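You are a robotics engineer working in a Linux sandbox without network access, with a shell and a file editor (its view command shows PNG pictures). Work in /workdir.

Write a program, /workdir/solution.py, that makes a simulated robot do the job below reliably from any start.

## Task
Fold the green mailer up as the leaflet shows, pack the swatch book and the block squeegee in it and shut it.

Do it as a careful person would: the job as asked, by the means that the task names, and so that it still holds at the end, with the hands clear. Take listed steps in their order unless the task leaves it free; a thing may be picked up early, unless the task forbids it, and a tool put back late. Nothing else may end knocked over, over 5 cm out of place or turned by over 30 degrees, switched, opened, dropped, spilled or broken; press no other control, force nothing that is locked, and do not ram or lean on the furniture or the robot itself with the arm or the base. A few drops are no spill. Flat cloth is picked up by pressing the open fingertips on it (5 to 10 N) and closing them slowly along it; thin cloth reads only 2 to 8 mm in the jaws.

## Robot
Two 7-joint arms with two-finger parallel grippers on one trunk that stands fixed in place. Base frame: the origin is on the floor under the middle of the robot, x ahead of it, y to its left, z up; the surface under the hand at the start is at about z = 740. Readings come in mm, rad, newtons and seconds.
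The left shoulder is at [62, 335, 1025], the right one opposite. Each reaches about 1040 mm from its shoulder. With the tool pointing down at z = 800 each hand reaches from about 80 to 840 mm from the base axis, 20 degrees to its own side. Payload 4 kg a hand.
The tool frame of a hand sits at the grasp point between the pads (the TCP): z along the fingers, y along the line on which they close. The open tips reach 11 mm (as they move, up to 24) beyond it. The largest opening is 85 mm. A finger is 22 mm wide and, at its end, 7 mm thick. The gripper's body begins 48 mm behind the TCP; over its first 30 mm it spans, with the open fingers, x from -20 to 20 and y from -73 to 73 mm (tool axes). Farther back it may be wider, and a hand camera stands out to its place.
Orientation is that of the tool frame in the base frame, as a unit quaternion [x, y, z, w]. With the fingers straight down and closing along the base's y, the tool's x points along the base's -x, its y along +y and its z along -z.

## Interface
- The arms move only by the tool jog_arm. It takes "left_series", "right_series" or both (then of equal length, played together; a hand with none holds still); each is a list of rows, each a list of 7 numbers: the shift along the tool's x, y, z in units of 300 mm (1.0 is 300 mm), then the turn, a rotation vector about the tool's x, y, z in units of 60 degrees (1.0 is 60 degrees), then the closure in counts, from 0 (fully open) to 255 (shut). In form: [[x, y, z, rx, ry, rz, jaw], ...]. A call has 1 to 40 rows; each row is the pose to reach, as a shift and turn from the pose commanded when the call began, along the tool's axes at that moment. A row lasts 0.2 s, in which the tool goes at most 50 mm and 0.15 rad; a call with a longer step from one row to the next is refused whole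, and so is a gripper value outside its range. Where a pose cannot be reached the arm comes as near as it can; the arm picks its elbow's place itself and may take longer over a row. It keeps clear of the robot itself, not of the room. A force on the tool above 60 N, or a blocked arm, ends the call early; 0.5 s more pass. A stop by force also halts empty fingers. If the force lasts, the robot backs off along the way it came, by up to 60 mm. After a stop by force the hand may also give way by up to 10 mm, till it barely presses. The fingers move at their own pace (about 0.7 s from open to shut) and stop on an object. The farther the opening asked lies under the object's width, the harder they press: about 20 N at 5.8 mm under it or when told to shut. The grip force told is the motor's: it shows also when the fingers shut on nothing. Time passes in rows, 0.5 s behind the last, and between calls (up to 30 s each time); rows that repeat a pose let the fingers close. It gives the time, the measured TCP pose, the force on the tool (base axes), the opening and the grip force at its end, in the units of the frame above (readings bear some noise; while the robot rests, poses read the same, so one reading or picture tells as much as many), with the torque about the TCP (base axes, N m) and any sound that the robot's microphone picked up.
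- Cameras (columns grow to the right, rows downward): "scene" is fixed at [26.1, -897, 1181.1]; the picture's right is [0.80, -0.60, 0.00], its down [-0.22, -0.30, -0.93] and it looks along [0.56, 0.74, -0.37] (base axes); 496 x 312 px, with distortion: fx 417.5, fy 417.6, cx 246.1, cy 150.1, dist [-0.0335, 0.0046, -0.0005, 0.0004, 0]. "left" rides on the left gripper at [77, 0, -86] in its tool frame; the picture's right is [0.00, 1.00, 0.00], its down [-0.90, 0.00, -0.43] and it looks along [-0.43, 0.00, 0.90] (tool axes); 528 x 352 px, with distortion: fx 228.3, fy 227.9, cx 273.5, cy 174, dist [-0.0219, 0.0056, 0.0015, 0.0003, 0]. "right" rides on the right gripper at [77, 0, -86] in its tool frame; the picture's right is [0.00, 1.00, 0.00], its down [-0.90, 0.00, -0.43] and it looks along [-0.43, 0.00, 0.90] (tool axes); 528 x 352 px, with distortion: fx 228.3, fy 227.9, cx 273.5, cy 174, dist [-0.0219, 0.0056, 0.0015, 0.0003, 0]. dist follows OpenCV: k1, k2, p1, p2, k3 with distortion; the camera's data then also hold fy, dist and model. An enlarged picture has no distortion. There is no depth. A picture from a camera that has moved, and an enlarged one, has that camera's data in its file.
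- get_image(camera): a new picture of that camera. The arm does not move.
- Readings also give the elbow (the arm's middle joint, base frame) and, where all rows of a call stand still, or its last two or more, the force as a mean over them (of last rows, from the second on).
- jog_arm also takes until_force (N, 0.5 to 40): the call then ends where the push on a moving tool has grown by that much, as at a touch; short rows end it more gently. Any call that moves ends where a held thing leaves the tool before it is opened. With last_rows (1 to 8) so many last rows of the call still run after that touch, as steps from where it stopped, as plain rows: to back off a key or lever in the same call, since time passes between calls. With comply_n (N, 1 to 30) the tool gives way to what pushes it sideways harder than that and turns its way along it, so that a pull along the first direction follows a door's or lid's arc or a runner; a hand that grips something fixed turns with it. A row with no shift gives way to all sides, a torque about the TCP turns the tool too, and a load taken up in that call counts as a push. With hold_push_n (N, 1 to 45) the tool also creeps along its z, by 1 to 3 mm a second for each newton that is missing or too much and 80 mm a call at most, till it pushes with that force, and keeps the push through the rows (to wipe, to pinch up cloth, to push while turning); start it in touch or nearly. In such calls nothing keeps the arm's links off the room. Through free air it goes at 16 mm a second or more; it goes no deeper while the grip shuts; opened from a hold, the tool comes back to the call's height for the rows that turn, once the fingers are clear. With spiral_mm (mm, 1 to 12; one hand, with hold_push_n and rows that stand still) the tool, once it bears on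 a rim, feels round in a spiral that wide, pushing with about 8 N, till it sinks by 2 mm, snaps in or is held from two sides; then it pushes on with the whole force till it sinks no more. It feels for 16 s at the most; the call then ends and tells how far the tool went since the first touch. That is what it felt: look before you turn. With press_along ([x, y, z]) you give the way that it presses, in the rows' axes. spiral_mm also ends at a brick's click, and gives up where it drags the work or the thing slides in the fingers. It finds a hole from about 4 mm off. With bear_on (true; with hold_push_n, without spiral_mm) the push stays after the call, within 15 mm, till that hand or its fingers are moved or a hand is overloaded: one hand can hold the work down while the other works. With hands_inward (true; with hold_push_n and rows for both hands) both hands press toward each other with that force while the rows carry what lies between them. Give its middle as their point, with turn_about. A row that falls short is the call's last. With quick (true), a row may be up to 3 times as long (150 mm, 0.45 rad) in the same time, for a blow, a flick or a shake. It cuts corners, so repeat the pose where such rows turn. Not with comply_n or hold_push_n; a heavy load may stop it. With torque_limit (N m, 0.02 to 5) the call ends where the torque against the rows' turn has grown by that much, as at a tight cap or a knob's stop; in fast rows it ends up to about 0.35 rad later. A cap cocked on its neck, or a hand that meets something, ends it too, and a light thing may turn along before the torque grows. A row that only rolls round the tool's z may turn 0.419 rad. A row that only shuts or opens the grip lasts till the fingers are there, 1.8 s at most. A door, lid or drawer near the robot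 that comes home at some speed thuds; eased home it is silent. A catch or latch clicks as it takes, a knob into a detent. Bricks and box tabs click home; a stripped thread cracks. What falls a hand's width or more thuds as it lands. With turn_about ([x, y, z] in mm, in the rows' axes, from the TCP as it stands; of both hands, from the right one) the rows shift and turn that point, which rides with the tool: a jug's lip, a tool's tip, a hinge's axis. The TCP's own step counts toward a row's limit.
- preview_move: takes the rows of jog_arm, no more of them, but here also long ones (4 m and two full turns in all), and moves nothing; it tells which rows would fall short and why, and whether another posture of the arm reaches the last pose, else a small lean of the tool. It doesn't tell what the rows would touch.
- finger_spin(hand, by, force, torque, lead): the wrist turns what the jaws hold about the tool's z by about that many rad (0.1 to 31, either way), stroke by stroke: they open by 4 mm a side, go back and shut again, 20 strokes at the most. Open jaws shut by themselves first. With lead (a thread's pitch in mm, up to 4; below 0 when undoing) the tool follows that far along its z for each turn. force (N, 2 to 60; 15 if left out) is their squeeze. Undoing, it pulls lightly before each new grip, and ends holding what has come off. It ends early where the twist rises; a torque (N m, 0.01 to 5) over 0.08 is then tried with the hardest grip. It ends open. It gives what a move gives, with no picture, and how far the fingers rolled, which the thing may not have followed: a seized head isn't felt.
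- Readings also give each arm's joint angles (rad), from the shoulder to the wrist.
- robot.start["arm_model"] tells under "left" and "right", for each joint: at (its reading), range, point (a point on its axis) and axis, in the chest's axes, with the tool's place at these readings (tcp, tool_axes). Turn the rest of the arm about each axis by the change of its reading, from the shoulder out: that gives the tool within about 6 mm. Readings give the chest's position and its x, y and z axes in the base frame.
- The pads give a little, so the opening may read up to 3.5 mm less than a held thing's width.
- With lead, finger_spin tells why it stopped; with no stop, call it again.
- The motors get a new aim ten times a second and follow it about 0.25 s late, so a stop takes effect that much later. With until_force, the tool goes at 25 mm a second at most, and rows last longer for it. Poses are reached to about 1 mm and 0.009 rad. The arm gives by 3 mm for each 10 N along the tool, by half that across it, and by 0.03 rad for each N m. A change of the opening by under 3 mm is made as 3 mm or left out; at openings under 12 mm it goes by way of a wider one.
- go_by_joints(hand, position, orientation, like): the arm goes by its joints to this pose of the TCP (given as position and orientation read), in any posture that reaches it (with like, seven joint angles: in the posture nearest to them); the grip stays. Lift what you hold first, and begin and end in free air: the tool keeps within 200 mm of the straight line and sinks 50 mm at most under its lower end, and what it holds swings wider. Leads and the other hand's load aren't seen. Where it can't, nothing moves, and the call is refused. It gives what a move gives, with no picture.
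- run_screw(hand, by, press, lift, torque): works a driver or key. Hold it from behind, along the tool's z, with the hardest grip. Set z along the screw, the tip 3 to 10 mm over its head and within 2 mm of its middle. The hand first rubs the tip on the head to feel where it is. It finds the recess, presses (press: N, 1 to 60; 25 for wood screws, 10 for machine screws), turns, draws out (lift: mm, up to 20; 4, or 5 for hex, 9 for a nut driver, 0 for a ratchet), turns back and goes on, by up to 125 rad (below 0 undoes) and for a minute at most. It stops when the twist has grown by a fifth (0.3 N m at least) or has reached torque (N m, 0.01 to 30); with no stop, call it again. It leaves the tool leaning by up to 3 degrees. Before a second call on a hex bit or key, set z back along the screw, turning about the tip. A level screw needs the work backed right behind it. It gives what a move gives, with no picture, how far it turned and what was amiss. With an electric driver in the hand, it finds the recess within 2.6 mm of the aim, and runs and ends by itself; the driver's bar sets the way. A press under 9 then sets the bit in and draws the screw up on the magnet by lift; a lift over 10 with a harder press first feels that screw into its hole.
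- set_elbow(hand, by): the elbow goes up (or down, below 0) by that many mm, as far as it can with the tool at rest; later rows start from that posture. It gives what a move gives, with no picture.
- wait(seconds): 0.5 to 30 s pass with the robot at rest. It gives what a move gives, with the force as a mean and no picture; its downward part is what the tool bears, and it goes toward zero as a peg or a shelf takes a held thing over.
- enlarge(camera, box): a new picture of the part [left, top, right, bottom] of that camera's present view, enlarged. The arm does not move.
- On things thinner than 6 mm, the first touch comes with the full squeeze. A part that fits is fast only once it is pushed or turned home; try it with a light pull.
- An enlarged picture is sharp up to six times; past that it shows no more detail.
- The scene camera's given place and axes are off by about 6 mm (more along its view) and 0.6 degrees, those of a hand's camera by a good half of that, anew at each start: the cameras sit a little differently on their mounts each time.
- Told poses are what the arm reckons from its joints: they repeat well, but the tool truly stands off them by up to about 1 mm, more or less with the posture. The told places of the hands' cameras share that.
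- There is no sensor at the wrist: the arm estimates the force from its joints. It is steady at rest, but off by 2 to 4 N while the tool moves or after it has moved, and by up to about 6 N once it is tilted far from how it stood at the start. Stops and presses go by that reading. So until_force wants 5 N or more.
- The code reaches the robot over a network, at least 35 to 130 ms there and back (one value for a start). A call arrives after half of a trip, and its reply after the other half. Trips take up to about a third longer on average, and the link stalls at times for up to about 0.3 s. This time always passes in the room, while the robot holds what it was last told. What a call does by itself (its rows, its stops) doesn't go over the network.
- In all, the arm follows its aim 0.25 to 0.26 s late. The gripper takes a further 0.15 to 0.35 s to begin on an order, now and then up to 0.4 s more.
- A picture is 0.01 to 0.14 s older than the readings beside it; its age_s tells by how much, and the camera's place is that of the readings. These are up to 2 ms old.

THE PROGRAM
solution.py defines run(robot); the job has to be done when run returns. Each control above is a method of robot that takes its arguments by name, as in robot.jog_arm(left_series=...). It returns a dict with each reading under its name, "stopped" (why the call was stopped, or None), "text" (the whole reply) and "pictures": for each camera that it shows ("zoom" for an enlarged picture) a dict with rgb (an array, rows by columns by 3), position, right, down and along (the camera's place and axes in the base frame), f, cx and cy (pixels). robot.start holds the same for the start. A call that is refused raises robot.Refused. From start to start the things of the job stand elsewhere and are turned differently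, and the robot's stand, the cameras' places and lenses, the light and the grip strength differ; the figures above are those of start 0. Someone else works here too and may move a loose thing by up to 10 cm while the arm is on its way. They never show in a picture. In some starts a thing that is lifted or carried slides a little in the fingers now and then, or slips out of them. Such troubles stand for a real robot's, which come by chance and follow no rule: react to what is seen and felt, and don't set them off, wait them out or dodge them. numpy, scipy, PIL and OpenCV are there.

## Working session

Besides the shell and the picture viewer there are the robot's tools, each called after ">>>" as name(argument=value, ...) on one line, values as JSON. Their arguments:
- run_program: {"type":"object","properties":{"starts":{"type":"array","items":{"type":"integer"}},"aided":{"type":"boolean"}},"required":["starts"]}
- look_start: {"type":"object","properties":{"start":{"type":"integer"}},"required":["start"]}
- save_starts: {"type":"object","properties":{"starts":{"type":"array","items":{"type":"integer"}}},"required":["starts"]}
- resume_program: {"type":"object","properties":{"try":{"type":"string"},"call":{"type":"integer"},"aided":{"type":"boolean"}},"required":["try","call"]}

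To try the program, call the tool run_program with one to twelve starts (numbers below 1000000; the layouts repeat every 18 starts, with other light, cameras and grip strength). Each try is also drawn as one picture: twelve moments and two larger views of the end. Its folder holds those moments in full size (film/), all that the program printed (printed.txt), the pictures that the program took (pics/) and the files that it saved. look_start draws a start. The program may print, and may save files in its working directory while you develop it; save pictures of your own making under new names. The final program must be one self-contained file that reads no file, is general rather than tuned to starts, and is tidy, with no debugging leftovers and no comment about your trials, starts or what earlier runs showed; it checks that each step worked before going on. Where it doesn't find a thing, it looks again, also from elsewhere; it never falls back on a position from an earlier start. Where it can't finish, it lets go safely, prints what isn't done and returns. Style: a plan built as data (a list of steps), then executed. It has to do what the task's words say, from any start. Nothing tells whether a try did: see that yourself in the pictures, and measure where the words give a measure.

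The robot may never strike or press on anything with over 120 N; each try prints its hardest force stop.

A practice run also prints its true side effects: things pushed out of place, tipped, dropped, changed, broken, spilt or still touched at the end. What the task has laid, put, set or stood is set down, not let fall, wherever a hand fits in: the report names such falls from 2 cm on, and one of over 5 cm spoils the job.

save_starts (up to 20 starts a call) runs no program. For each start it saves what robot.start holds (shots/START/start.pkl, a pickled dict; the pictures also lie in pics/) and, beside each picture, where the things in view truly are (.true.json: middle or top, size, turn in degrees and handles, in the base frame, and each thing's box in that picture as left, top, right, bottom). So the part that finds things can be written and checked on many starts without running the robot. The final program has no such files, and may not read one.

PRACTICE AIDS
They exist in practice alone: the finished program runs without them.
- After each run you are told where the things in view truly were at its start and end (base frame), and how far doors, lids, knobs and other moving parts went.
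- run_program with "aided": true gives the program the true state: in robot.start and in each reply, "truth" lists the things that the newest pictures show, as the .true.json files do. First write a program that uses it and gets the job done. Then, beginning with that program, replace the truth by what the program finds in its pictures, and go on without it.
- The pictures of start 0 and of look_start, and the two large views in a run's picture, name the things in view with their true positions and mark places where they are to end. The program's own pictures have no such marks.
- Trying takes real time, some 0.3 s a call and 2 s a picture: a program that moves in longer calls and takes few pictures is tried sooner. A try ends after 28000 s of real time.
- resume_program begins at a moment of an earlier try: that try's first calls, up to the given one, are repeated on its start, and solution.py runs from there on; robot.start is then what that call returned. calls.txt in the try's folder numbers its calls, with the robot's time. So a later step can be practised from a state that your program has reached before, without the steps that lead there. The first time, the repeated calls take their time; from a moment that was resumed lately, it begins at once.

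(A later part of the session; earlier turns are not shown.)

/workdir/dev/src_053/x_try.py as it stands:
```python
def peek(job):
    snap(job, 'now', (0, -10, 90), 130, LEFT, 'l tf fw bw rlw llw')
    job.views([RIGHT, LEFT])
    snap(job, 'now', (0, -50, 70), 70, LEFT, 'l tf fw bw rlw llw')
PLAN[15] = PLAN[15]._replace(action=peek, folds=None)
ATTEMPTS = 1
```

```bash
cd /workdir/src; sed -n 331,640p e_steps.py; cat x_try.py
```

```text
    lying = box.angle("back wall") < 35
    if lying and box.angle("flap") < 25:
        arms.move({LEFT: [box.tips((0, 295, z), UPRIGHT) for z in (120, 10, ON_TABLE)],
                   RIGHT: [on_lid(z) for z in (130, 10, -11)]}, dwell=1)
        lift_edge(job, LEFT, 0, 227.2, 54)
        arms.one(RIGHT, on_lid(110))
    arms.one(RIGHT, *map(on_side_panel, (110, 10, -8)))
    if lying:
        arms.one(LEFT, on_flap(0, 0, 40, 36, 75), on_flap(0, 0, 40, 36), dwell=1)
        arms.pinch_card(LEFT, 4)
        arms.one(LEFT, *(on_flap(angle, 8, min(100, 38 + angle * 0.62)) for angle in range(4, 121, 8)), dwell=2)
        arms.one(LEFT, *(on_flap(angle, 0, min(100, 38 + angle * 0.62)) for angle in range(116, 58, -8)),
                 on_flap(58, 0, 72))
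        arms.jaws(LEFT, 30)
        arms.one(LEFT, on_flap(58, 0, 72, 30, 75))
    arms.one(LEFT, box.lowest_tip((-20, 250, 190), leaning), box.lowest_tip((-20, 190, 30), leaning))
    fold_wall_over(job, LEFT, -20, 42, 13)
    arms.one(LEFT, box.tips((-20, 150, 60), leaning), box.tips((-20, 240, 160), leaning))
    arms.one(RIGHT, on_side_panel(130), box.tips((-150, -170, 160), UPRIGHT, OPEN))


# ---------------------------------------------------------------- ears and side walls

def box_x(job):
    """The x at which the mailer stands once its front faces the robot."""
    return min(job.middle, 475)


def wall_grip(box, side, width=SHUT, back=0, lean=32, roll=0):
    """The hand on the front wall; with roll, the mailer is tipped about the edge at this hand's end."""
    axes = turn(X, 1) @ from_side(side, lean)
    tipping, edge = turn(Y, side * roll), vec(side * 93.3, 0, 0)
    return box.tips(edge + tipping @ (vec(side * 38, -57, 31.5) - back * axes[:, 2] - edge), tipping @ axes, width)


def beside(box, side, width=48):
    return box.tips((side * 230, -50, 130), from_side(side, 45), width)


def take_wall(job, side, lean=32):
    job.arms.one(side, *(wall_grip(job.box, side, 30, back, lean) for back in (120, 0)))
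    job.arms.pinch_card(side)


def release_wall(job, side, lean=32):
    job.arms.jaws(side, 30, 2)
    job.arms.one(side, wall_grip(job.box, side, 30, 120, lean))


def over_side_wall(box, side, z, out=0):
    return box.tips((side * (89.5 + out), 0, 64 + z), from_side(side, 85), 60, (-11, 0))


def bear_on_wall(job, side):
    """Holds the mailer down by the top of a side wall, with the hand lying level and out of the other one's way."""
    job.arms.one(side, over_side_wall(job.box, side, 25, 60), over_side_wall(job.box, side, 12))
    job.arms.one(side, over_side_wall(job.box, side, -9), speed=60, dwell=2)


def leave_wall(job, side):
    job.arms.one(side, over_side_wall(job.box, side, 20), over_side_wall(job.box, side, 40, 70))


def turn_to_front(job):
    """Turns the mailer by its front wall until that faces the robot, one end toward each hand."""
    job.middle = box_x(job)
    goal = vec(job.middle, 0, -90)
    take_wall(job, RIGHT, 0)
    job.arms.one(RIGHT, *(wall_grip(job.box.moved(place), RIGHT, lean=0)
                          for place in np.linspace(job.box.place, goal, 19)[1:]), dwell=1)
    job.box = job.box.moved(goal)
    release_wall(job, RIGHT, 0)
    job.look({})
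    if (abs(job.box.place - goal) > vec(25, 25, 6)).any():
        raise Fault("the mailer did not follow the hand")


def fold_tab_over(job, side, jaws_at, lead_in):
    """Sweeps an ear or a wing round with one finger and pinches it flat onto its panel, so that it will stay square.

    jaws_at(out, inward, width) is the pose with that finger at a place off the hinge; lead_in lists the first places.
    """
    arms = job.arms
    arms.one(side, jaws_at(75, lead_in[0][1], 48), jaws_at(*lead_in[0], 48))
    sweep = (*lead_in[1:], (32, 8), (24, 18), (14, 25), (3, 27), (-10, 26), (-22, 24))
    arms.one(side, *(jaws_at(*place, 48) for place in sweep), speed=100)
    arms.one(side, jaws_at(-22, 1.5, SHUT), dwell=5)
    if not 4 < arms.opening(side) < 9:
        raise Fault(f"the {HAND[side]} hand does not feel two layers of card")


def release_tab(job, side, jaws_at):
    job.arms.one(side, jaws_at(-22, 14, 15), jaws_at(-20, 23, 24), pause=2)
    job.arms.one(side, jaws_at(20, 24, 24), speed=60)
    job.arms.one(side, jaws_at(75, 24, 24))


def fold_ears(job, side):
    take_wall(job, -side)
    job.arms.one(side, beside(job.box, side))
    for end in (-1, 1):
        def jaws_at(out, inward, width):
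            place = side * (89.9 + out), end * (57 - inward + width / 2), 33.5
            return job.box.tips(place, from_side(side, 70), width)

        # An ear that stands back would be pushed end-on, so the finger draws its tip outward at first.
        fold_tab_over(job, side, jaws_at, ((19, -56), (21, -44), (29, -30), (36, -10)))
        release_tab(job, side, jaws_at)
    job.arms.one(side, beside(job.box, side))
    release_wall(job, -side)


# The outer finger's u and z, the hand's lean and its opening.  The dip at a lean of 62 creases the wall's top
# before its inner part, so that the tabs come down low enough to find their slots.
ROLLING = ((175, 38, 55, 42), (160, 40, 55, 42), (136, 50, 55, 42), (115, 52, 58, 42), (104, 50, 60, 42),
           (96, 45, 62, 40), (96, 25, 62, 40), (96, 20, 62, 40), (96, 20, 62, 40), (96, 26, 55, 42), (96, 34, 40, 42),
           (96, 38, 25, 42), (95.5, 38, 10, 42), (95.5, 36, 0, 42), (95.5, 30, 0, 36), (95.5, 22, 0, 30),
           (95.5, 15, 0, 25))


def roll_side_wall(job, side):
    """Raises the outer wall, rolls the inner one over the ears and presses its tabs into their slots."""
    arms, box = job.arms, job.box

    def tips(u, z, lean, width=SHUT, v=0):
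        return box.tips((side * u, v, z), aim(90 - 90 * side, lean, -90), width)

    def outer_finger(u, z, lean, width):
        cos, sin = cos_sin(lean)
        return tips(u - width / 2 * cos, z + width / 2 * sin, lean, width)

    take_wall(job, -side)
    clicks, outer = arms.clicks, box.angle(f"{HAND[side]} outer wall")
    if outer < 80:
        arms.one(side, tips(250, 100, 45))
        if outer < 25:
            arms.move({side: [tips(240, 8, 48)], -side: [wall_grip(box, -side, roll=6)]}, dwell=1)
            arms.one(side, tips(205, 8, 48))
            arms.move({side: [tips(200, 20, 48), tips(185, 45, 50), tips(165, 66, 55)],
                       -side: [wall_grip(box, -side)]}, dwell=1)
        arms.one(side, *(outer_finger(*stage) for stage in ROLLING), speed=100, pause=1, dwell=2)
        arms.one(side, outer_finger(95.5, 15, 0, 19), dwell=3)
        for _ in range(5):  # the tabs may stick on the base; each new squeeze takes them farther
            arms.one(side, tips(90.5, 17, 0), tips(90, 20, 0), pause=2)
            if arms.opening(side) < 11.5:
                break
            arms.one(side, outer_finger(97.5, 14, 0, arms.opening(side) + 7), dwell=3)
        arms.one(side, tips(90, 20, 0, 14), tips(88, 20, 0, 24), tips(88, 78, 0, 24), pause=3)
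    else:
        arms.one(side, tips(110, 130, 0))
    for v in (0, -20, 15):
        arms.one(side, tips(86, 74, 0, v=v), dwell=3)
        arms.one(side, tips(86, 52, 0, v=v), speed=40, dwell=3)
        arms.one(side, tips(86, 74, 0, v=v))
        if arms.clicks >= clicks + 2:
            break
    arms.one(side, tips(86, 110, 0), tips(200, 170, 20, v=-20))
    release_wall(job, -side)
    if arms.clicks == clicks and outer < 80:
        raise Fault("the tabs were not heard to click")


# ---------------------------------------------------------------- the lid

def along_lid(angle):
    """The directions along a panel that leans at this angle, and across it toward its inner face."""
    cos, sin = cos_sin(angle)
    return vec(0, cos, sin), vec(0, -sin, cos)


def lid_slope(box):
    return box.angle("back wall") + box.angle("lid")


def lid_jaws(box, side, slope, u, inward=0, width=SHUT, lean=75):
    """The hand at its own end of the lid, jaws across the card."""
    along, across = along_lid(slope)
    return box.tips(LID_HINGE + side * u * X + 62 * along + inward * across,
                    turn(X, slope - 90) @ from_side(side, lean), width)


def take_lid(job):
    slope = lid_slope(job.box)
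    job.arms.one(LEFT, *(lid_jaws(job.box, LEFT, slope, u, width=50) for u in (180, 64)))
    job.arms.pinch_card(LEFT)
    return slope


def swing_lid(job, start, end):
    job.arms.one(LEFT, *(lid_jaws(job.box, LEFT, slope, 64) for slope in np.linspace(start, end, 12)), dwell=2)


def release_lid(job, slope):
    job.arms.jaws(LEFT, 40, 2)
    job.arms.one(LEFT, lid_jaws(job.box, LEFT, slope, 180, width=40))


def open_lid(job):
    """Bends the lid far back, so that it stays out of the way while the items go in."""
    take_wall(job, RIGHT)
    swing_lid(job, take_lid(job), 15)
    swing_lid(job, 15, 53)
    release_lid(job, 53)
    release_wall(job, RIGHT)


def fold_flap(job):
    """Folds the flap only part of the way: what it springs back will hold the lid shut."""
    along, across = along_lid(85)

    def finger(angle, radius=42, back=0):
        cos, sin = cos_sin(angle)
        clear = 1.5 * cos + 11 * np.clip((90 - angle) / 20, -1, 1) + back
        return job.box.tips(LID_HINGE - 15 * X + (LID_LENGTH + radius * cos + 1.5 * sin) * along
                            + (radius * sin - clear) * across, aim(0, 0, -90))

    swing_lid(job, take_lid(job), 85)
    job.arms.one(RIGHT, job.box.tips((150, 60, 260), aim(0, 0, -90)), finger(0, 90, 30), finger(0, 42, 30))
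    job.arms.one(RIGHT, *map(finger, range(0, 129, 8)), speed=100, dwell=5)
    job.arms.one(RIGHT, *(finger(angle, 46) for angle in range(128, 60, -12)), finger(50, 90),
                 job.box.tips((170, 0, 250), aim(0, 0, -90)))
    swing_lid(job, 85, 74)
    release_lid(job, 74)


def swing_wing(job, side, slope, start, far, end):
    """Pinches a wing, if it stands at the first angle, swings it to the second and lets go at the third."""
    arms, (along, _) = job.arms, along_lid(slope)
    hinge = job.box.at(LID_HINGE + side * 82 * X)

    def jaws(angle, out=20, width=SHUT):
        flat = lid_jaws(job.box, side, slope, 82 + out, 0, width, 50)
        swing = turn(turn(Z, job.box.place[2]) @ along, -side * angle)
        return Pose(hinge + swing @ (flat.position - hinge), swing @ flat.axes, width)

    arms.one(side, *(jaws(start * share, 75, 40) for share in (0, 0.5, 1)), jaws(start, width=40))
    arms.jaws(side, SHUT)
    angles = [*np.linspace(start, far, 9), *np.linspace(far, end, 5)] if arms.opening(side) > 1 else [start]
    arms.one(side, *map(jaws, angles))
    arms.jaws(side, 30, 2)
    arms.one(side, *(jaws(angles[-1] * share, 75, 30) for share in (1, 0.5, 0)))


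def fold_wings(job):
    """The lid gives way unless it is held: each hand holds it while the other folds its wing."""
    def jaws_of(side):
        return lambda out, inward, width: lid_jaws(job.box, side, slope, 82 + out, inward - width / 2, width)

    def fold(side):
        swing_wing(job, side, slope, 0, 60, 30)  # pushed while its crease is new, it would twist the whole mailer
        fold_tab_over(job, side, jaws_of(side), ((32, -16),))

    slope = take_lid(job)
    fold(RIGHT)
    release_lid(job, slope)
    fold(LEFT)
    release_tab(job, LEFT, jaws_of(LEFT))
    job.arms.one(LEFT, beside(job.box, LEFT))
    take_wall(job, LEFT)
    release_tab(job, RIGHT, jaws_of(RIGHT))
    swing_wing(job, RIGHT, slope, 95, 55, 85)  # the long pinch has set this one past square
    release_wall(job, LEFT)


def shut_lid(job):
    """One hand bears on a side wall; the other draws the lid forward and steers the flap in between its fingers."""
    arms, box = job.arms, job.box
    upright = from_side(LEFT, 0)

    def hook(slope):
        along, _ = along_lid(slope)
        z = min(152, (LID_HINGE + LID_LENGTH * along)[2] - 17) if slope > 90 else 152
        radius = LID_LENGTH if slope < 90 else (z - LID_HINGE[2]) / along[2]
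        return box.tips((-10, LID_HINGE[1] + radius * along[1] + 1.5 - OPEN / 2, z), upright, OPEN)

    def fork(slope, flap, flap_radius=35, tilt=None, width=None):
        (along, across), (down_flap, across_flap) = along_lid(slope), along_lid(slope + flap)
        crease = LID_HINGE + LID_LENGTH * along
        on_lid, on_flap = crease - 20 * along - 1.5 * across, crease + flap_radius * down_flap - 1.5 * across_flap
        if tilt is None:
            tilt = min(115, np.degrees(np.arctan2(*(on_flap - on_lid)[:0:-1])) % 360 - 90)
            up, forward = along_lid(tilt)
            on_lid = on_lid - along * ((on_lid - on_flap) @ up) / (along @ up)
            width = (on_flap - on_lid) @ forward
        return box.tips(on_lid + along_lid(tilt)[1] * width / 2 - 10 * X, turn(X, tilt - 90) @ upright, width)

    slope = lid_slope(box)
    first = hook(min(slope - 11, 140))
    bear_on_wall(job, RIGHT)
    arms.one(LEFT, box.tips((-180, 40, 260), upright, OPEN), shifted(first, 70 * Z))
    if slope < 155:
        arms.one(LEFT, first, speed=80)
        if slope < 119:
            arms.one(LEFT, *map(hook, np.linspace(slope + 2, 118, 6)), fork(119, 68, tilt=66, width=OPEN),
                     *(fork(angle, 68, tilt=66, width=50) for angle in (120, 120, 121)), speed=80, pause=1)
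        tucking = ((124, 68), (125, 78), (127, 88), (130, 98), (135, 106), (142, 112), (149, 112), (154, 112),
                   (158, 110, 33), (162, 106, 28))
        arms.one(LEFT, *(fork(max(angle, min(slope + 2, 142)), *rest) for angle, *rest in tucking), speed=80, pause=1)
        arms.one(LEFT, box.tips((-10, -33, 77), upright, 44), speed=40, dwell=1)  # wide jaws would let the flap out
        arms.one(LEFT, *(box.tips((-10, -38, z), upright, 58) for z in (76, 58)), speed=40, pause=2)
        arms.one(LEFT, box.tips((-10, -38, 110), upright, 58), speed=60)
    arms.one(LEFT, box.tips((-10, -38, 120), upright), dwell=3)
    arms.one(LEFT, box.tips((-10, -38, 58), upright), speed=40, dwell=3)
    arms.one(LEFT, box.tips((-10, -38, 160), upright), speed=80)
    leave_wall(job, RIGHT)


def replay(job):
    import ast
    arms = job.arms
    route = np.array([(0, 0), (423, 16), (423, 0), (423, 0.)]); route[0] = job.box.at(HUB)[:2]; route[1, 1] = route[0, 1]
    real = arms.move
    def move(paths, speed=200, **k):
        if len(paths[LEFT]) == 1:
            if speed == 60: arms.pose.update({s: p[0] for s, p in paths.items()})
            return
        rows = arms.in_rows([{s: paths[s][i] for s in SIDES} for i in range(len(paths[LEFT]))], speed)
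        print(len(rows), 'rows')
        for a, b in ((0, 4), (4, 7), (7, 8), (8, 9), (9, 10), (10, 11), (11, 13), (13, 16)):
            arms.play(rows[a:b], {}); arms.pose.update(rows[b - 1]); job.views([RIGHT])
            m = SPY.truth['green mailer']; B = Mailer((*m['centre'][:2], m['yaw']))
            print(b, B.place, *[f"| uv{B.local(arms.measured(s).position)} z{arms.measured(s).position[2]:.1f} F{arms.reading(s, 'wrist_force')}" for s in (LEFT, RIGHT)], (arms.reply['stopped'] or '')[:60])
        raise SystemExit
    arms.move = move
    try: slide_blank(job, route)
    except SystemExit: pass
PLAN[1] = PLAN[1]._replace(action=replay)
```

```bash
cd /workdir; rm -f src/x_try.py; ls runs/062_start9; grep -h slide_blank runs/062_start{9,2,13,14}/log.txt | sed 's/ q\[[^]]*\]//g' | cut -c1-200 | head -70; grep -h "lay_out" runs/06[2]*/steps.txt runs/05[23]*/steps.txt | cut -c1-250
```

```text
calls.txt
film
film.png
log.txt
pics
printed.txt
solution.py
steps.txt
35 slide_blank t=66.1 l [610.6  61.6 789.8] F[-1.6  0.3 -0.9] w0.0 | r [ 463.6 -289.4  789.1] F[ 0.3 -0.2  0.4] w0.0
36 slide_blank t=67.5 l [610.7  62.3 766.5] F[-3.8  1.9 10.3] w0.0 | r [ 463.9 -290.4  766.5] F[-2.5  0.3 17.8] w0.0
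37 slide_blank t=74.4 l [424.1 159.4 764.2] F[-0.9  0.6 -0.6] w0.0 | r [ 570.7 -189.1  766.9] F[0.2 0.2 1.7] w0.0
48 slide_blank t=97.3 l [697.9 122.4 788.4] F[-0.8 -0.2 -0.4] w0.0 | r [ 476.4 -141.6  788.8] F[-0.1  0.4  2.6] w0.0
49 slide_blank t=98.6 l [697.4 122.5 766.6] F[-5.   1.1 11.8] w0.0 | r [ 477.  -142.   766.6] F[-4.4 -1.1 17.2] w0.0
50 slide_blank t=105.0 l [454.  151.2 766.4] F[ 4.7  3.7 14.1] w0.0 | r [ 616.5 -148.8  766.6] F[-5.9 -3.2 14.3] w0.0
51 slide_blank t=106.1 l [448.7 150.6 788.6] F[ 0.5  0.3 -0.6] w0.0 | r [ 617.9 -148.3  788.7] F[ 1.5  1.8 -0.1] w0.0
52 slide_blank t=109.5 l [527.8 261.3 949.8] F[-0.8 -0.2  0. ] w85.1 | r [ 527.6 -260.4  950.8] F[0.1 2.1 0.7] w85.1
59 slide_blank t=121.1 l [548.3 216.6 788.3] F[ 0.1  0.5 -0.6] w0.0 | r [ 552.2 -141.2  789.2] F[0.1 1.5 2.1] w0.0
60 slide_blank t=122.5 l [548.5 216.7 766.5] F[-5.   3.  16.9] w0.0 | r [ 552.  -141.3  766.6] F[-6.  -2.1 14.5] w0.0
61 slide_blank t=126.0 l [485.9 206.6 766.5] F[ 6.3  2.8 13. ] w0.0 | r [ 588.2 -133.6  766.6] F[-6.2 -2.6 17.1] w0.0
62 slide_blank t=127.0 l [479.5 207.2 788.9] F[-0.7  0.1  0. ] w0.0 | r [ 588.3 -133.8  789.7] F[0.3 1.  1.1] w0.0
63 slide_blank t=129.6 l [527.9 261.3 951.1] F[-1.1 -0.2  1.2] w85.1 | r [ 528.2 -260.   951.9] F[0.3 1.9 0.9] w84.7
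25 slide_blank t=48.8 l [444.3 241.2 789.9] F[ 1.3 -3.6  0.7] w0.0 | r [ 588.7 -111.9  789.2] F[1.7 0.6 0.2] w0.0
26 slide_blank t=50.2 l [444.5 240.7 766.8] F[-1.8 -0.6 20.2] w0.0 | r [ 588.7 -112.3  766.1] F[-2.3 -2.  12.7] w0.0
27 slide_blank t=57.2 l [688.  104.1 767.5] F[-4.3  3.7 13.7] w0.0 | r [ 412.5 -157.7  763.6] F[ 5.5 -4.   8.8] w0.0
28 slide_blank t=58.2 l [686.2 101.9 789.6] F[ 0.5 -1.3  0.1] w0.0 | r [ 409.6 -156.3  789.6] F[ 0.7  0.  -1.1] w0.0
29 slide_blank t=62.5 l [524.4 259.7 951.9] F[-0.4 -1.4  0.5] w85.2 | r [ 524.1 -260.9  950.8] F[ 0.8  0.3 -1.7] w85.2
36 slide_blank t=74.4 l [489.2 156.9 789.8] F[-0.6 -0.5  2.4] w0.0 | r [ 642.6 -117.3  788.4] F[ 0.5  0.6 -0.6] w0.0
37 slide_blank t=75.8 l [488.9 156.  767. ] F[-1.6 -1.  16.5] w0.0 | r [ 643.1 -118.   766.2] F[-3.7 -2.1 13.6] w0.0
38 slide_blank t=81.9 l [641.9 126.3 766.9] F[-5.   4.1 12.8] w0.0 | r [ 468.  -133.1  766.2] F[ 5.1 -2.7 13.9] w0.0
39 slide_blank t=82.9 l [641.  125.1 790. ] F[ 0.5 -0.8  0.6] w0.0 | r [ 462.7 -132.6  788.1] F[ 0.5  1.  -1.8] w0.0
40 slide_blank t=86.1 l [527.7 259.9 951.4] F[ 1.  -2.1 -0.6] w85.2 | r [ 527.8 -260.8  950.9] F[-0.8  0.6 -1.7] w85.2
47 slide_blank t=99.2 l [563.4 204.2 789.9] F[-0.9 -0.1 -0.1] w0.0 | r [ 496.3 -146.7  788. ] F[ 0.1 -0.3 -0.1] w0.0
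48 slide_blank t=100.6 l [563.5 204.4 766.8] F[-3.9  0.2 15.6] w0.0 | r [ 496.8 -146.6  766.2] F[-3.7 -2.  16.5] w0.0
49 slide_blank t=104.4 l [572.  205.2 766.9] F[-6.7 -0.6 15.6] w0.0 | r [ 475.1 -136.   766.2] F[ 4.8 -1.  13.8] w0.0
50 slide_blank t=105.4 l [574.2 205.6 790.2] F[ 0.7 -0.8  1.8] w0.0 | r [ 469.5 -136.1  788.5] F[ 0.2 -0.2 -1.5] w0.0
51 slide_blank t=108.0 l [528.1 259.5 951.9] F[-0.5 -1.8  0.7] w85.2 | r [ 528.2 -260.8  951.4] F[ 0.7  1.1 -0.8] w85.2
43 slide_blank t=81.9 l [438.8  47.2 789.8] F[0.  0.5 1.5] w0.0 | r [ 595.3 -257.7  789.8] F[0.7 0.9 0.4] w0.0
44 slide_blank t=83.2 l [438.9  47.7 766.6] F[-3.9  2.8 16.2] w0.0 | r [ 595.6 -258.   766.9] F[-3.1 -0.9 15.4] w0.0
45 slide_blank t=90.4 l [641.  130.8 766.6] F[-4.1  3.4 12.2] w0.0 | r [ 413.6 -121.9  766.8] F[ 6.1 -1.6 13.6] w0.0
46 slide_blank t=91.3 l [640.8 130.2 789.3] F[-2.  -0.7  0.2] w0.0 | r [ 409.1 -122.1  789.8] F[ 0.4 -0.3 -0.6] w0.0
47 slide_blank t=94.7 l [527.3 260.4 952. ] F[-0.1 -0.2 -0.3] w85.3 | r [ 527.9 -259.2  951.5] F[0.7 0.7 0.9] w84.7
54 slide_blank t=106.6 l [499.8 188.4 789.1] F[-1.5 -1.4  1.3] w0.0 | r [ 595.3 -178.2  790.1] F[0.7 2.2 1.4] w0.0
55 slide_blank t=107.9 l [499.4 187.7 766.7] F[-4.4  1.  17.4] w0.0 | r [ 595.7 -178.7  766.9] F[-2.4 -0.5 13.2] w0.0
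56 slide_blank t=113.5 l [700.4  81.8 766.7] F[-2.7  5.  10.5] w0.0 | r [ 392.5 -137.8  766.7] F[ 5.5 -1.7 15.3] w0.0
57 slide_blank t=114.4 l [698.   79.5 789.2] F[0.3 0.3 1.2] w0.0 | r [ 388.2 -137.4  789.4] F[1.3 0.7 0.7] w0.0
58 slide_blank t=118.5 l [523.4 259.7 951.8] F[-0.4  0.1  0.8] w85.3 | r [ 524.1 -259.4  952. ] F[1.  2.2 0.6] w85.3
65 slide_blank t=130.9 l [388.8 161.6 790.3] F[-0.5  0.2  0.1] w0.0 | r [ 595.  -129.2  789.2] F[0.7 1.8 0.9] w0.0
66 slide_blank t=132.3 l [388.4 161.1 766.5] F[-3.7  3.3 19.9] w0.0 | r [ 595.9 -129.2  766.8] F[-2.2 -1.  13.1] w0.0
67 slide_blank t=137.8 l [581.3 204.2 766.6] F[-7.   1.3 14.5] w0.0 | r [ 467.7 -131.5  766.7] F[ 5.   0.2 13.4] w0.0
68 slide_blank t=138.8 l [582.3 203.7 789. ] F[-0.2  0.2  0. ] w0.0 | r [ 462.2 -130.7  789.2] F[1.2 1.3 0. ] w0.0
69 slide_blank t=141.9 l [527.4 259.8 951.4] F[-0.7 -0.4  0.9] w84.7 | r [ 528.1 -259.1  951.8] F[1.  1.8 0.9] w85.3
76 slide_blank t=153.2 l [568.  208.7 789.2] F[-1.2  0.2  1.4] w0.0 | r [ 494.9 -139.5  789.9] F[0.7 1.  0.4] w0.0
77 slide_blank t=154.6 l [568.3 208.8 766.7] F[-5.2  1.3 14.3] w0.0 | r [ 494.9 -139.7  766.8] F[-2.1 -1.9 15.5] w0.0
78 slide_blank t=158.3 l [571.7 206.7 766.6] F[-8.1  2.6 15.7] w0.0 | r [ 473.2 -134.   766.9] F[ 5.5 -1.5 12.6] w0.0
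79 slide_blank t=159.3 l [573.5 207.  790.2] F[-1.7 -0.3  0.3] w0.0 | r [ 469.3 -134.1  790.1] F[0.7 1.6 0.9] w0.0
80 slide_blank t=161.8 l [527.4 260.2 951.7] F[-0.9  0.7  0.9] w85.3 | r [ 527.9 -259.4  951.9] F[1.9 1.  1.3] w85.3
35 slide_blank t=72.6 l [334.  -83.5 787.9] F[ 0.  -0.9 -0.8] w0.0 | r [ 485.9 -388.6  789.3] F[ 0.   1.9 -0.7] w0.0
36 slide_blank t=74.0 l [333.7 -82.8 766.4] F[-1.8  2.7 18.1] w0.0 | r [ 485.2 -388.3  766.2] F[-2.9 -0.2 16. ] w0.0
37 slide_blank t=82.6 l [536.1 192.7 766.4] F[-10.3  -0.3  16.7] w0.0 | r [ 414.3 -123.1  766.6] F[ 4.8 -3.2 15.2] w0.0
38 slide_blank t=84.6 l [605.5 179.1 763.9] F[-7.7  2.2 10. ] w0.0 | r [377.3 -73.5 766.4] F[ 2.5 -5.4 16.4] w0.0
39 slide_blank t=85.6 l [606.3 178.1 788.4] F[ 0.  -1.3 -2.6] w0.0 | r [374.5 -72.3 789.3] F[ 0.8  0.2 -0.5] w0.0
40 slide_blank t=89.0 l [528.7 260.7 951.5] F[ 1.1 -1.5 -1. ] w85.1 | r [ 528.  -259.8  952. ] F[-1.4  0.9  0.3] w85.1
47 slide_blank t=101.5 l [322.1  91.5 788.6] F[ 0.8 -1.1 -0.8] w0.0 | r [ 533.  -176.3  789.7] F[-0.7  0.6  0.1] w0.0
48 slide_blank t=102.8 l [323.   91.7 766.2] F[-2.2  0.9 21.9] w0.0 | r [ 532.8 -175.8  766.2] F[-2.1 -0.8 14.5] w0.0
49 slide_blank t=109.2 l [550.  167.9 766.4] F[-7.7 -0.8 16.4] w0.0 | r [ 379.5 -124.2  766.4] F[ 4.1 -4.8 14. ] w0.0
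50 slide_blank t=110.2 l [552.8 168.7 788.9] F[-0.8 -1.4 -1.9] w0.0 | r [ 375.5 -123.3  789.7] F[-0.2  0.6 -0.4] w0.0
51 slide_blank t=113.8 l [524.1 260.8 951.2] F[ 0.1 -1.4 -1.4] w85.1 | r [ 525.  -259.   952.2] F[-1.   1.  -0.4] w84.7
58 slide_blank t=125.9 l [430.2 190.5 789.4] F[ 0.4 -2.4  0.9] w0.0 | r [ 575.8 -135.1  790. ] F[-0.7  0.5  0. ] w0.0
59 slide_blank t=127.3 l [430.6 190.9 766.2] F[-3.2 -0.9 17.7] w0.0 | r [ 576.4 -135.1  766.5] F[-3.4 -1.5 13. ] w0.0
60 slide_blank t=132.9 l [576.2 206.2 766.5] F[-9.3  1.3 15. ] w0.0 | r [ 466.1 -132.2  766.6] F[ 3.5 -1.4 12. ] w0.0
61 slide_blank t=133.9 l [577.5 206.5 788.9] F[ 0.  -1.4 -1.7] w0.0 | r [ 461.4 -132.5  790. ] F[-0.4  1.5 -0.6] w0.0
62 slide_blank t=136.9 l [523.9 260.7 951.3] F[ 0.3 -2.  -1.5] w85.1 | r [ 524.1 -260.3  952. ] F[-0.1  1.5 -0.1] w85.1
[46] 90s 1 lay_out F20 [478.2 -52.3  -0.7] e[-1.8  1.7  0.3] n205 m[0.014, 0.018, 0.017] [[505, -181, -9], [505, -181, -9], [493, -39, -6], [479, -7, -1]] 
[86] 165s 1 lay_out F21 [536.7 -45.6   1.4] e[ 4.7 -0.6  0.4] n268 m[0.02, 0.018, 0.02] [[523, -104, 163], [523, -105, 163], [514, -5, 101], [526, -2, 49], [542, -1, 5], [536, -1, 1]] 
[68] 140s 1 lay_out F22 [539.1 -46.4   4.1] e[0.1 2.6 0.1] n246 m[0.016, 0.015, 0.015] [[472, -219, 142], [471, -219, 142], [470, 6, 95], [531, 4, 38], [536, -2, 4]] 
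[75] 144s 1 lay_out F18 [477.8 -45.5  -3.4] e[2.8 1.5 0.6] n236 m[0.023, 0.019, 0.018] [[533, -57, -151], [533, -58, -151], [495, 8, -89], [477, 2, -27], [480, -1, -3]] 
[67] 124s 1 lay_out F24 [518.  -42.9  -2.9] e[-3.  -0.9  0.1] n299 m[0.009, 0.01, 0.013] [[537, -120, -131], [537, -120, -131], [567, -8, -82], [524, 7, -21], [520, 2, -3]] 
[34] 55s 1 lay_out F3 [489.4 -51.8   4. ] e[ 0.4 -0.8  0. ] n215 m[0.03, 0.031] [[486, -7, 4], [486, -7, 4]] 
[57] 112s 1 lay_out F20 [537.9 -51.9   1.8] e[ 2.9 -2.9 -0.2] n124 m[0.033, 0.037, 0.039] [[485, 52, 108], [484, 53, 108], [553, 0, 57], [540, -5, 6], [537, -7, 2]] 
[43] 73s 1 lay_out F23 [581.6 -34.9   3.8] e[-1.4 -2.9 -0.2] n267 m[0.009, 0.014, 0.015] [[475, 79, 42], [475, 79, 42], [579, 10, 4]] 
[41] 83s 1 lay_out F18 [ 526.5 -112.1 -109. ] e[-13.5 -93.1 -33. ] n283 m[0.024, 0.023] [[569, -127, -109], [569, -127, -109]] !! stopped in row 32 (left hand): the force on the tool passed its limit at 60 N (the readings are from after the stop); th
[69] 133s 1 lay_out F18 [527.1 -44.8  -2.1] e[ 0.1  2.2 -0.1] n186 m[0.03, 0.036, 0.037] [[584, -6, -76], [534, 5, -15], [529, 0, -2]] 
[45] 76s 1 lay_out F15 [481.3 -45.4  -2.3] e[ 0.3 -0.4  0.7] n210 m[0.028, 0.029, 0.028] [[510, -17, -25], [510, -17, -25], [483, 0, -2]] 
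[53] 88s 1 lay_out F16 [576.3 -36.2  -1.3] e[ 2.3  2.8 -0.3] n305 m[0.012, 0.012, 0.013] [[590, 48, -8], [589, 49, -8], [577, 9, -1]] 
[67] 124s 1 lay_out F21 [478.5 -49.2   4.7] e[-2.5  1.8 -0.3] n225 m[0.015, 0.016, 0.02] [[465, 15, 167], [465, 15, 167], [469, 6, 105], [485, -12, 54], [475, -4, 5]] 
[57] 112s 1 lay_out F17 [575.7 -48.7  -0.9] e[0.7 2.3 0.1] n282 m[0.011, 0.014, 0.014] [[548, -70, -66], [548, -70, -66], [581, -17, -8], [576, -4, -1]] 
[67] 118s 1 lay_out F26 [472.8 -46.3  -2.4] e[ 0.8 -0.3  0.6] n217 m[0.013, 0.017, 0.018] [[437, -5, -124], [437, -4, -124], [484, -5, -71], [477, -1, -12], [475, -1, -2]] 
[57] 101s 1 lay_out F19 [470.  -45.   -1.7] e[-4.   1.   0.3] n213 m[0.021, 0.023, 0.026] [[489, 7, -96], [489, 7, -96], [475, 5, -43], [471, 1, -6], [471, 0, -2]] 
[57] 107s 1 lay_out F22 [468.2 -46.5  -0.8] e[-1.8  2.5  0.2] n240 m[0.016, 0.017, 0.017] [[424, 115, -105], [424, 115, -105], [422, -17, -58], [475, -6, -5], [469, -2, -1]] 
[52] 111s 1 lay_out F23 [ 389.4   34.4 -113.5] e[ 10.4  15.4 -10.5] n288 m[0.014, 0.015, 0.015] [[504, 47, -171], [504, 47, -171], [431, 16, -114]] !! stopped in row 11 (right hand): the force on the tool passed its limit at 60 N (the readings are fr
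[91] 182s 1 lay_out F21 [420.2 -46.4  -1.4] e[-2.8 -3.4 -0.4] n245 m[0.015, 0.016, 0.015] [[420, 6, -103], [412, -14, -50], [421, -4, -6], [421, -1, -1]] 
[56] 101s 1 lay_out F19 [476.3 -49.1  -3.9] e[5.3 0.9 0.1] n204 m[0.03, 0.027, 0.026] [[390, -20, -89], [390, -20, -89], [476, -11, -31], [479, -4, -4]] 
```

```bash
cd /workdir; cat runs/063_start9/printed.txt | tail -20; cat runs/064_start7/printed.txt | tail -20
```

```text
37 rows
4 [ 511. -114. -109.] | uv[-190.    13.8] z766.6 F[4.3 0.6 9.2] | uv[188.4  -8.4] z766.4 F[ 7.   1.  16.8] 
10 [ 500.  -72. -110.] | uv[-200.6    4.1] z766.3 F[-0.9 -4.7 10.9] | uv[179.7 -12.7] z766.5 F[ 0.  -8.9 21.1] 
16 [ 501.  -12. -111.] | uv[-208.9   -3.9] z766.3 F[-1.9 -3.7  9.2] | uv[171.6 -14.2] z766.5 F[-0.2 -9.1 19.7] 
21 [ 510.  -15. -101.] | uv[-207.3  -20.1] z766.2 F[ 5.3 -0.1  9.6] | uv[171.1 -12.5] z766.6 F[-8.3  2.8 18.8] 
26 [522. -20. -87.] | uv[-204.9  -38.7] z766.5 F[ 5.6  1.2 10.3] | uv[171.8  -8.4] z766.6 F[-6.   1.3 17.7] 
28 [527. -21. -82.] | uv[-203.2  -48.3] z766.5 F[ 5.4  3.4 12.1] | uv[172.2  -4.9] z766.6 F[-8.5  1.5 16.7] 
30 [533. -21. -76.] | uv[-202.7  -54.7] z766.3 F[ 5.3  3.2 13.2] | uv[172.4  -5.3] z766.5 F[-9.2 -1.5 16.4] 
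32 [539. -20. -71.] | uv[-201.5  -68.1] z763.8 F[-2.   0.9  1.1] | uv[172.   -3.8] z767.0 F[-2.1  1.7  3.2] stopped in row 2 (left hand): the force on the tool passed i
34 [541. -20. -70.] | uv[-194.4  -87.2] z764.0 F[ 0.5  0.5 -0.9] | uv[171.2  15.2] z766.9 F[-0.3 -0.8  4.1] 
DONE
25 rows
4 [ 389.   31. -114.] | uv[-182.1   20.8] z766.2 F[-1.8  7.7 19.1] | uv[196.   -1.8] z766.5 F[ 1.   7.1 18.6] 
7 [ 386.   24. -109.] | uv[-180.3   18.8] z766.4 F[ 5.3 -0.7 13.9] | uv[198.1   0.9] z766.5 F[-8.7  3.5 21. ] 
8 [ 384.   22. -107.] | uv[-179.9   13.7] z766.3 F[ 3.6 -2.3 12.8] | uv[198.9   5.9] z766.5 F[-9.7  2.2 22.7] 
9 [ 382.   20. -104.] | uv[-179.6   13.6] z766.4 F[ 3.7 -2.8 16.7] | uv[199.2   9. ] z766.6 F[-7.7  3.  21.5] 
10 [ 381.   18. -102.] | uv[-179.3    8.9] z766.2 F[ 5.5 -2.  13.2] | uv[198.6  14. ] z766.6 F[-9.   3.9 20.8] 
11 [379.  16. -99.] | uv[-178.9    8.7] z766.4 F[ 4.5 -1.9 13.3] | uv[199.3  16.6] z766.6 F[-9.6  3.3 20.5] 
13 [377.  11. -94.] | uv[-177.9    4.4] z766.3 F[ 5.5  0.6 17.6] | uv[199.6  24.5] z766.5 F[-8.6  1.6 21. ] 
16 [372.   2. -85.] | uv[-177.     2.6] z766.2 F[ 4.5  3.2 17.5] | uv[198.7  33.1] z766.6 F[-8.8 -2.1 17.3] 
DONE
```

```bash
cd /workdir; sed -n 30,42p runs/062_start9/calls.txt | cut -c1-300; grep -il "force stop" -r runs/*/*.txt | head; grep -h "passed its limit" runs/*/steps.txt runs/*/printed.txt | cut -c1-260 | sort | uniq -c | head -20; cat runs/062_start9/printed.txt
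```

```text
30 55.4 s get_image
31 55.5 s get_image
32 57.1 s jog_arm
33 57.1 s get_image
34 57.2 s get_image
35 66.1 s jog_arm
36 67.5 s jog_arm
37 74.4 s jog_arm
38 76.2 s jog_arm
39 78.8 s jog_arm
40 80.6 s jog_arm
41 83.2 s jog_arm
42 86.3 s jog_arm
      1     15 slide_blank stopped in row 2 (left hand): the force on the tool passed its limit at 60 
      1     27 trial stopped in row 4 (right hand): the force on the tool passed its limit at 60
      1     37 slide_blank stopped in row 32 (left hand): the force on the tool passed its limit at 60
      1     48 slide_blank stopped in row 11 (right hand): the force on the tool passed its limit at 6
      2   stopped: stopped in row 3 (left hand): the force on the tool passed its limit a
      1   stopped: stopped in row 8 (left hand): the force on the tool passed its limit a
      1 37 down lF[-0.1  0.   1.1] e[0. 0. 0.] bw=91 fw=90 liw=86 llw=87 lwt=93 l=-7 rfe=90 riw=99 rlw=86 row=90 rwt=80 tf=109  box [421.0, -22.0, 741.0] -90.0 tilt 0 stops so far: 1, the hardest at 60 N stopped in row 3 (left hand): the force on the tool passed its l
      1 [41] 83s 1 lay_out F18 [ 526.5 -112.1 -109. ] e[-13.5 -93.1 -33. ] n283 m[0.024, 0.023] [[569, -127, -109], [569, -127, -109]] !! stopped in row 32 (left hand): the force on the tool passed its limit at 60 N (the readings are from after the stop); the commande
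      1 [52] 111s 1 lay_out F23 [ 389.4   34.4 -113.5] e[ 10.4  15.4 -10.5] n288 m[0.014, 0.015, 0.015] [[504, 47, -171], [504, 47, -171], [431, 16, -114]] !! stopped in row 11 (right hand): the force on the tool passed its limit at 60 N (the readings are from after t
      1 lay the blank out: stopped in row 11 (right hand): the force on the tool passed its limit at 60 N (the readings are from after the stop); the commanded pose is now the measured one
      1 lay the blank out: stopped in row 32 (left hand): the force on the tool passed its limit at 60 N (the readings are from after the stop); the commanded pose is now the measured one
      1 t: stopped in row 4 (right hand): the force on the tool passed its limit at 60 N (the readings are from after the stop); the commanded pose is now the measured one
lay the blank out: stopped in row 32 (left hand): the force on the tool passed its limit at 60 N (the readings are from after the stop); the commanded pose is now the measured one
DONE
```

```bash
cd /workdir; for r in runs/062_start* runs/053_start* runs/052_start5; do echo $r; grep -h "lift_edge" $r/log.txt | sed 's/ q\[[^]]*\]//g; s/ w[0-9.]*//g' | awk 'NR%3==1' | cut -c1-150; done; grep -h -B1 -A1 "raise_front" runs/062_start2/steps.txt | cut -c1-220
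```

```text
runs/062_start0
61 lift_edge t=115.3 l [504.4 -26.1 757.9] F[-5.   6.5 30.4] | r [ 502.9 -176.7  763.6] F[ -1.  -13.7   8. ]
76 lift_edge t=148.1 l [485.  233.9 764. ] F[-2.  15.6  9.9] | r [484.9 113.4 757.2] F[-4.2 -3.7 24.5]
runs/062_start13
101 lift_edge t=190.9 l [556.6 -17.1 757.8] F[-4.5  1.7 22.4] | r [ 559.5 -166.9  764. ] F[ -0.4 -11.2   7.7]
116 lift_edge t=222.9 l [526.9 241.9 763.9] F[-2.4 12.3  7.6] | r [529.4 123.3 757.9] F[-3.3 -3.5 22.5]
runs/062_start14
83 lift_edge t=166.5 l [563.9 -18.2 757.7] F[-5.7  3.7 25.6] | r [ 574.6 -168.7  763.9] F[ -2.2 -12.2   6.7]
98 lift_edge t=200.1 l [520.1 238.2 763.9] F[-1.8 11.3  8.7] | r [529.3 119.  757.5] F[-4.6 -4.2 21.1]
runs/062_start15
90 lift_edge t=169.3 l [502.3 -23.5 757.7] F[ 0.8  4.5 22.7] | r [ 491.2 -170.7  763.8] F[ -0.4 -11.9   9.2]
104 lift_edge t=199.2 l [494.2 239.3 763.9] F[ 0.9 14.3  6.7] | r [485.3 120.4 757.3] F[-0.8 -6.1 20.7]
runs/062_start16
82 lift_edge t=149.2 l [546.2 -17.5 757.1] F[-5.3  4.5 23.5] | r [ 539.4 -166.1  764.3] F[-1.8 -9.9  8.2]
97 lift_edge t=181.0 l [534.3 244.2 763.5] F[ 0.2 13.8  6.2] | r [528.3 123.9 757.6] F[-4.9 -2.2 23.3]
runs/062_start17
49 lift_edge t=80.5 l [514.  -19.8 757.8] F[-3.5  6.9 30.7] | r [ 520.3 -171.3  763.7] F[ -4.  -14.1   9.4]
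64 lift_edge t=112.0 l [468.7 235.3 764. ] F[-1.   9.8  8.4] | r [477.1 115.9 757.5] F[-6.  -7.2 23.9]
runs/062_start2
72 lift_edge t=137.4 l [559.3 -21.6 757.2] F[-3.9  3.  22.5] | r [ 565.4 -170.5  763.6] F[ -2.  -10.    7.5]
86 lift_edge t=166.2 l [559.3 -22.  757. ] F[-4.9  1.5 24.3] | r [ 565.7 -169.8  763.4] F[ 1.1 -7.3  5.8]
101 lift_edge t=198.4 l [526.7 239.  763.8] F[-1.2 14.9  8.7] | r [531.1 116.7 757.2] F[-1.  -4.  22.9]
runs/062_start6
58 lift_edge t=98.3 l [606.7  -2.5 757.9] F[-3.4  2.1 22.3] | r [ 614.9 -152.9  763.6] F[ -2.1 -11.3   7.1]
73 lift_edge t=131.2 l [563.1 255.2 764. ] F[-1.1 11.8  7.8] | r [571.2 134.5 757.4] F[-5.7 -2.6 19.6]
runs/062_start9
84 lift_edge t=158.9 l [554.8 -18.7 756.8] F[-3.   3.7 23.9] | r [ 549.1 -169.9  763.9] F[ -4.2 -12.2   9.2]
99 lift_edge t=191.4 l [536.9 240.8 763.6] F[-1.4 11.5  8. ] | r [534.2 120.7 757.7] F[-5.3 -6.3 26.1]
runs/053_start10
82 lift_edge t=142.8 l [497.5 -18.7 757.3] F[-5.8  2.4 25.5] | r [ 491.  -169.3  764. ] F[ -4.  -15.   10.4]
96 lift_edge t=172.4 l [484.1 240.9 763.8] F[-0.3 12.2  4.2] | r [478.6 122.4 757.8] F[-3.3 -8.5 27.8]
runs/053_start11
72 lift_edge t=125.0 l [499.5 -17.9 757.3] F[-2.6  3.  25.4] | r [ 494.2 -168.1  764. ] F[ -3.5 -12.1   8.3]
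87 lift_edge t=156.6 l [482.9 241.7 763.7] F[ 2.2 10.   8.2] | r [477.1 122.6 757.7] F[-4.2 -7.3 21.4]
runs/053_start12
72 lift_edge t=133.9 l [496.1 -23.9 757.9] F[-3.2 -0.5 24.1] | r [ 493.7 -172.2  763.8] F[ -5.1 -12.9  10.8]
87 lift_edge t=166.7 l [473.2 237.2 763.9] F[-1.7 15.6  7. ] | r [473.3 117.5 757.4] F[-5.  -1.7 25.3]
runs/053_start7
106 lift_edge t=206.9 l [448.6 -17.7 757.3] F[-3.4  7.3 25.2] | r [ 444.  -166.4  763.8] F[ -2.2 -15.2   8.2]
120 lift_edge t=236.4 l [429.8 243.2 763.6] F[-0.9 16.3  5.4] | r [425.3 123.3 757.5] F[-1.4 -6.1 26.3]
runs/053_start8
71 lift_edge t=126.8 l [497.4 -25.2 757.7] F[-5.7  4.7 27. ] | r [ 487.3 -174.   763.8] F[ -1.1 -15.3   8.3]
85 lift_edge t=157.0 l [491.7 235.8 763.9] F[ 0.4 13.7  6.5] | r [484.6 117.3 757.2] F[-1.9 -7.1 22.9]
runs/052_start5
72 lift_edge t=137.1 l [601.9 -23.2 757.4] F[-1.1  2.7 20.5] | r [ 597.5 -174.   763.5] F[ -0.6 -12.7   4. ]
87 lift_edge t=169.4 l [580.4 235.7 763.8] F[ 0.7 11.6  6.1] | r [577.4 116.8 757.3] F[ 0.5 -5.4 16.4]
[69] 131s 2 calibrate F3 [535.5 -48.8   1.7] e[ 0.5  0.2 -0.3] n1126 m[0.01]  [ 2.2  1.6  4.6 -0.1  0.2  0.2] [ 1.3  4.5  5.2 -0.2 -0.2  0.3] 
[83] 160s 3 raise_front_wall F24 [535.3 -49.6   1.8] e[-0.7 -0.6 -0.2] n327 m[0.011]  fw=0/3 rfe=2/0 lfe=1/0 !! the front wall stands at 0 degrees
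[99] 192s 3 raise_front_wall F25 [536.1 -49.    1.9] e[ 0.1  0.  -0.1] n352 m[0.011]  fw=92/89 rfe=-38/-33 lfe=-32/-33 
[124] 250s 4 raise_back_wall F31 [536.3 -51.6   1.4] e[-0.7 -0.6  0.4] n282 m[0.014]  fw=93/80 bw=92/94 l=2/-1 f=-16/4 rbe=-34/-36 lbe=-38/-36 
```

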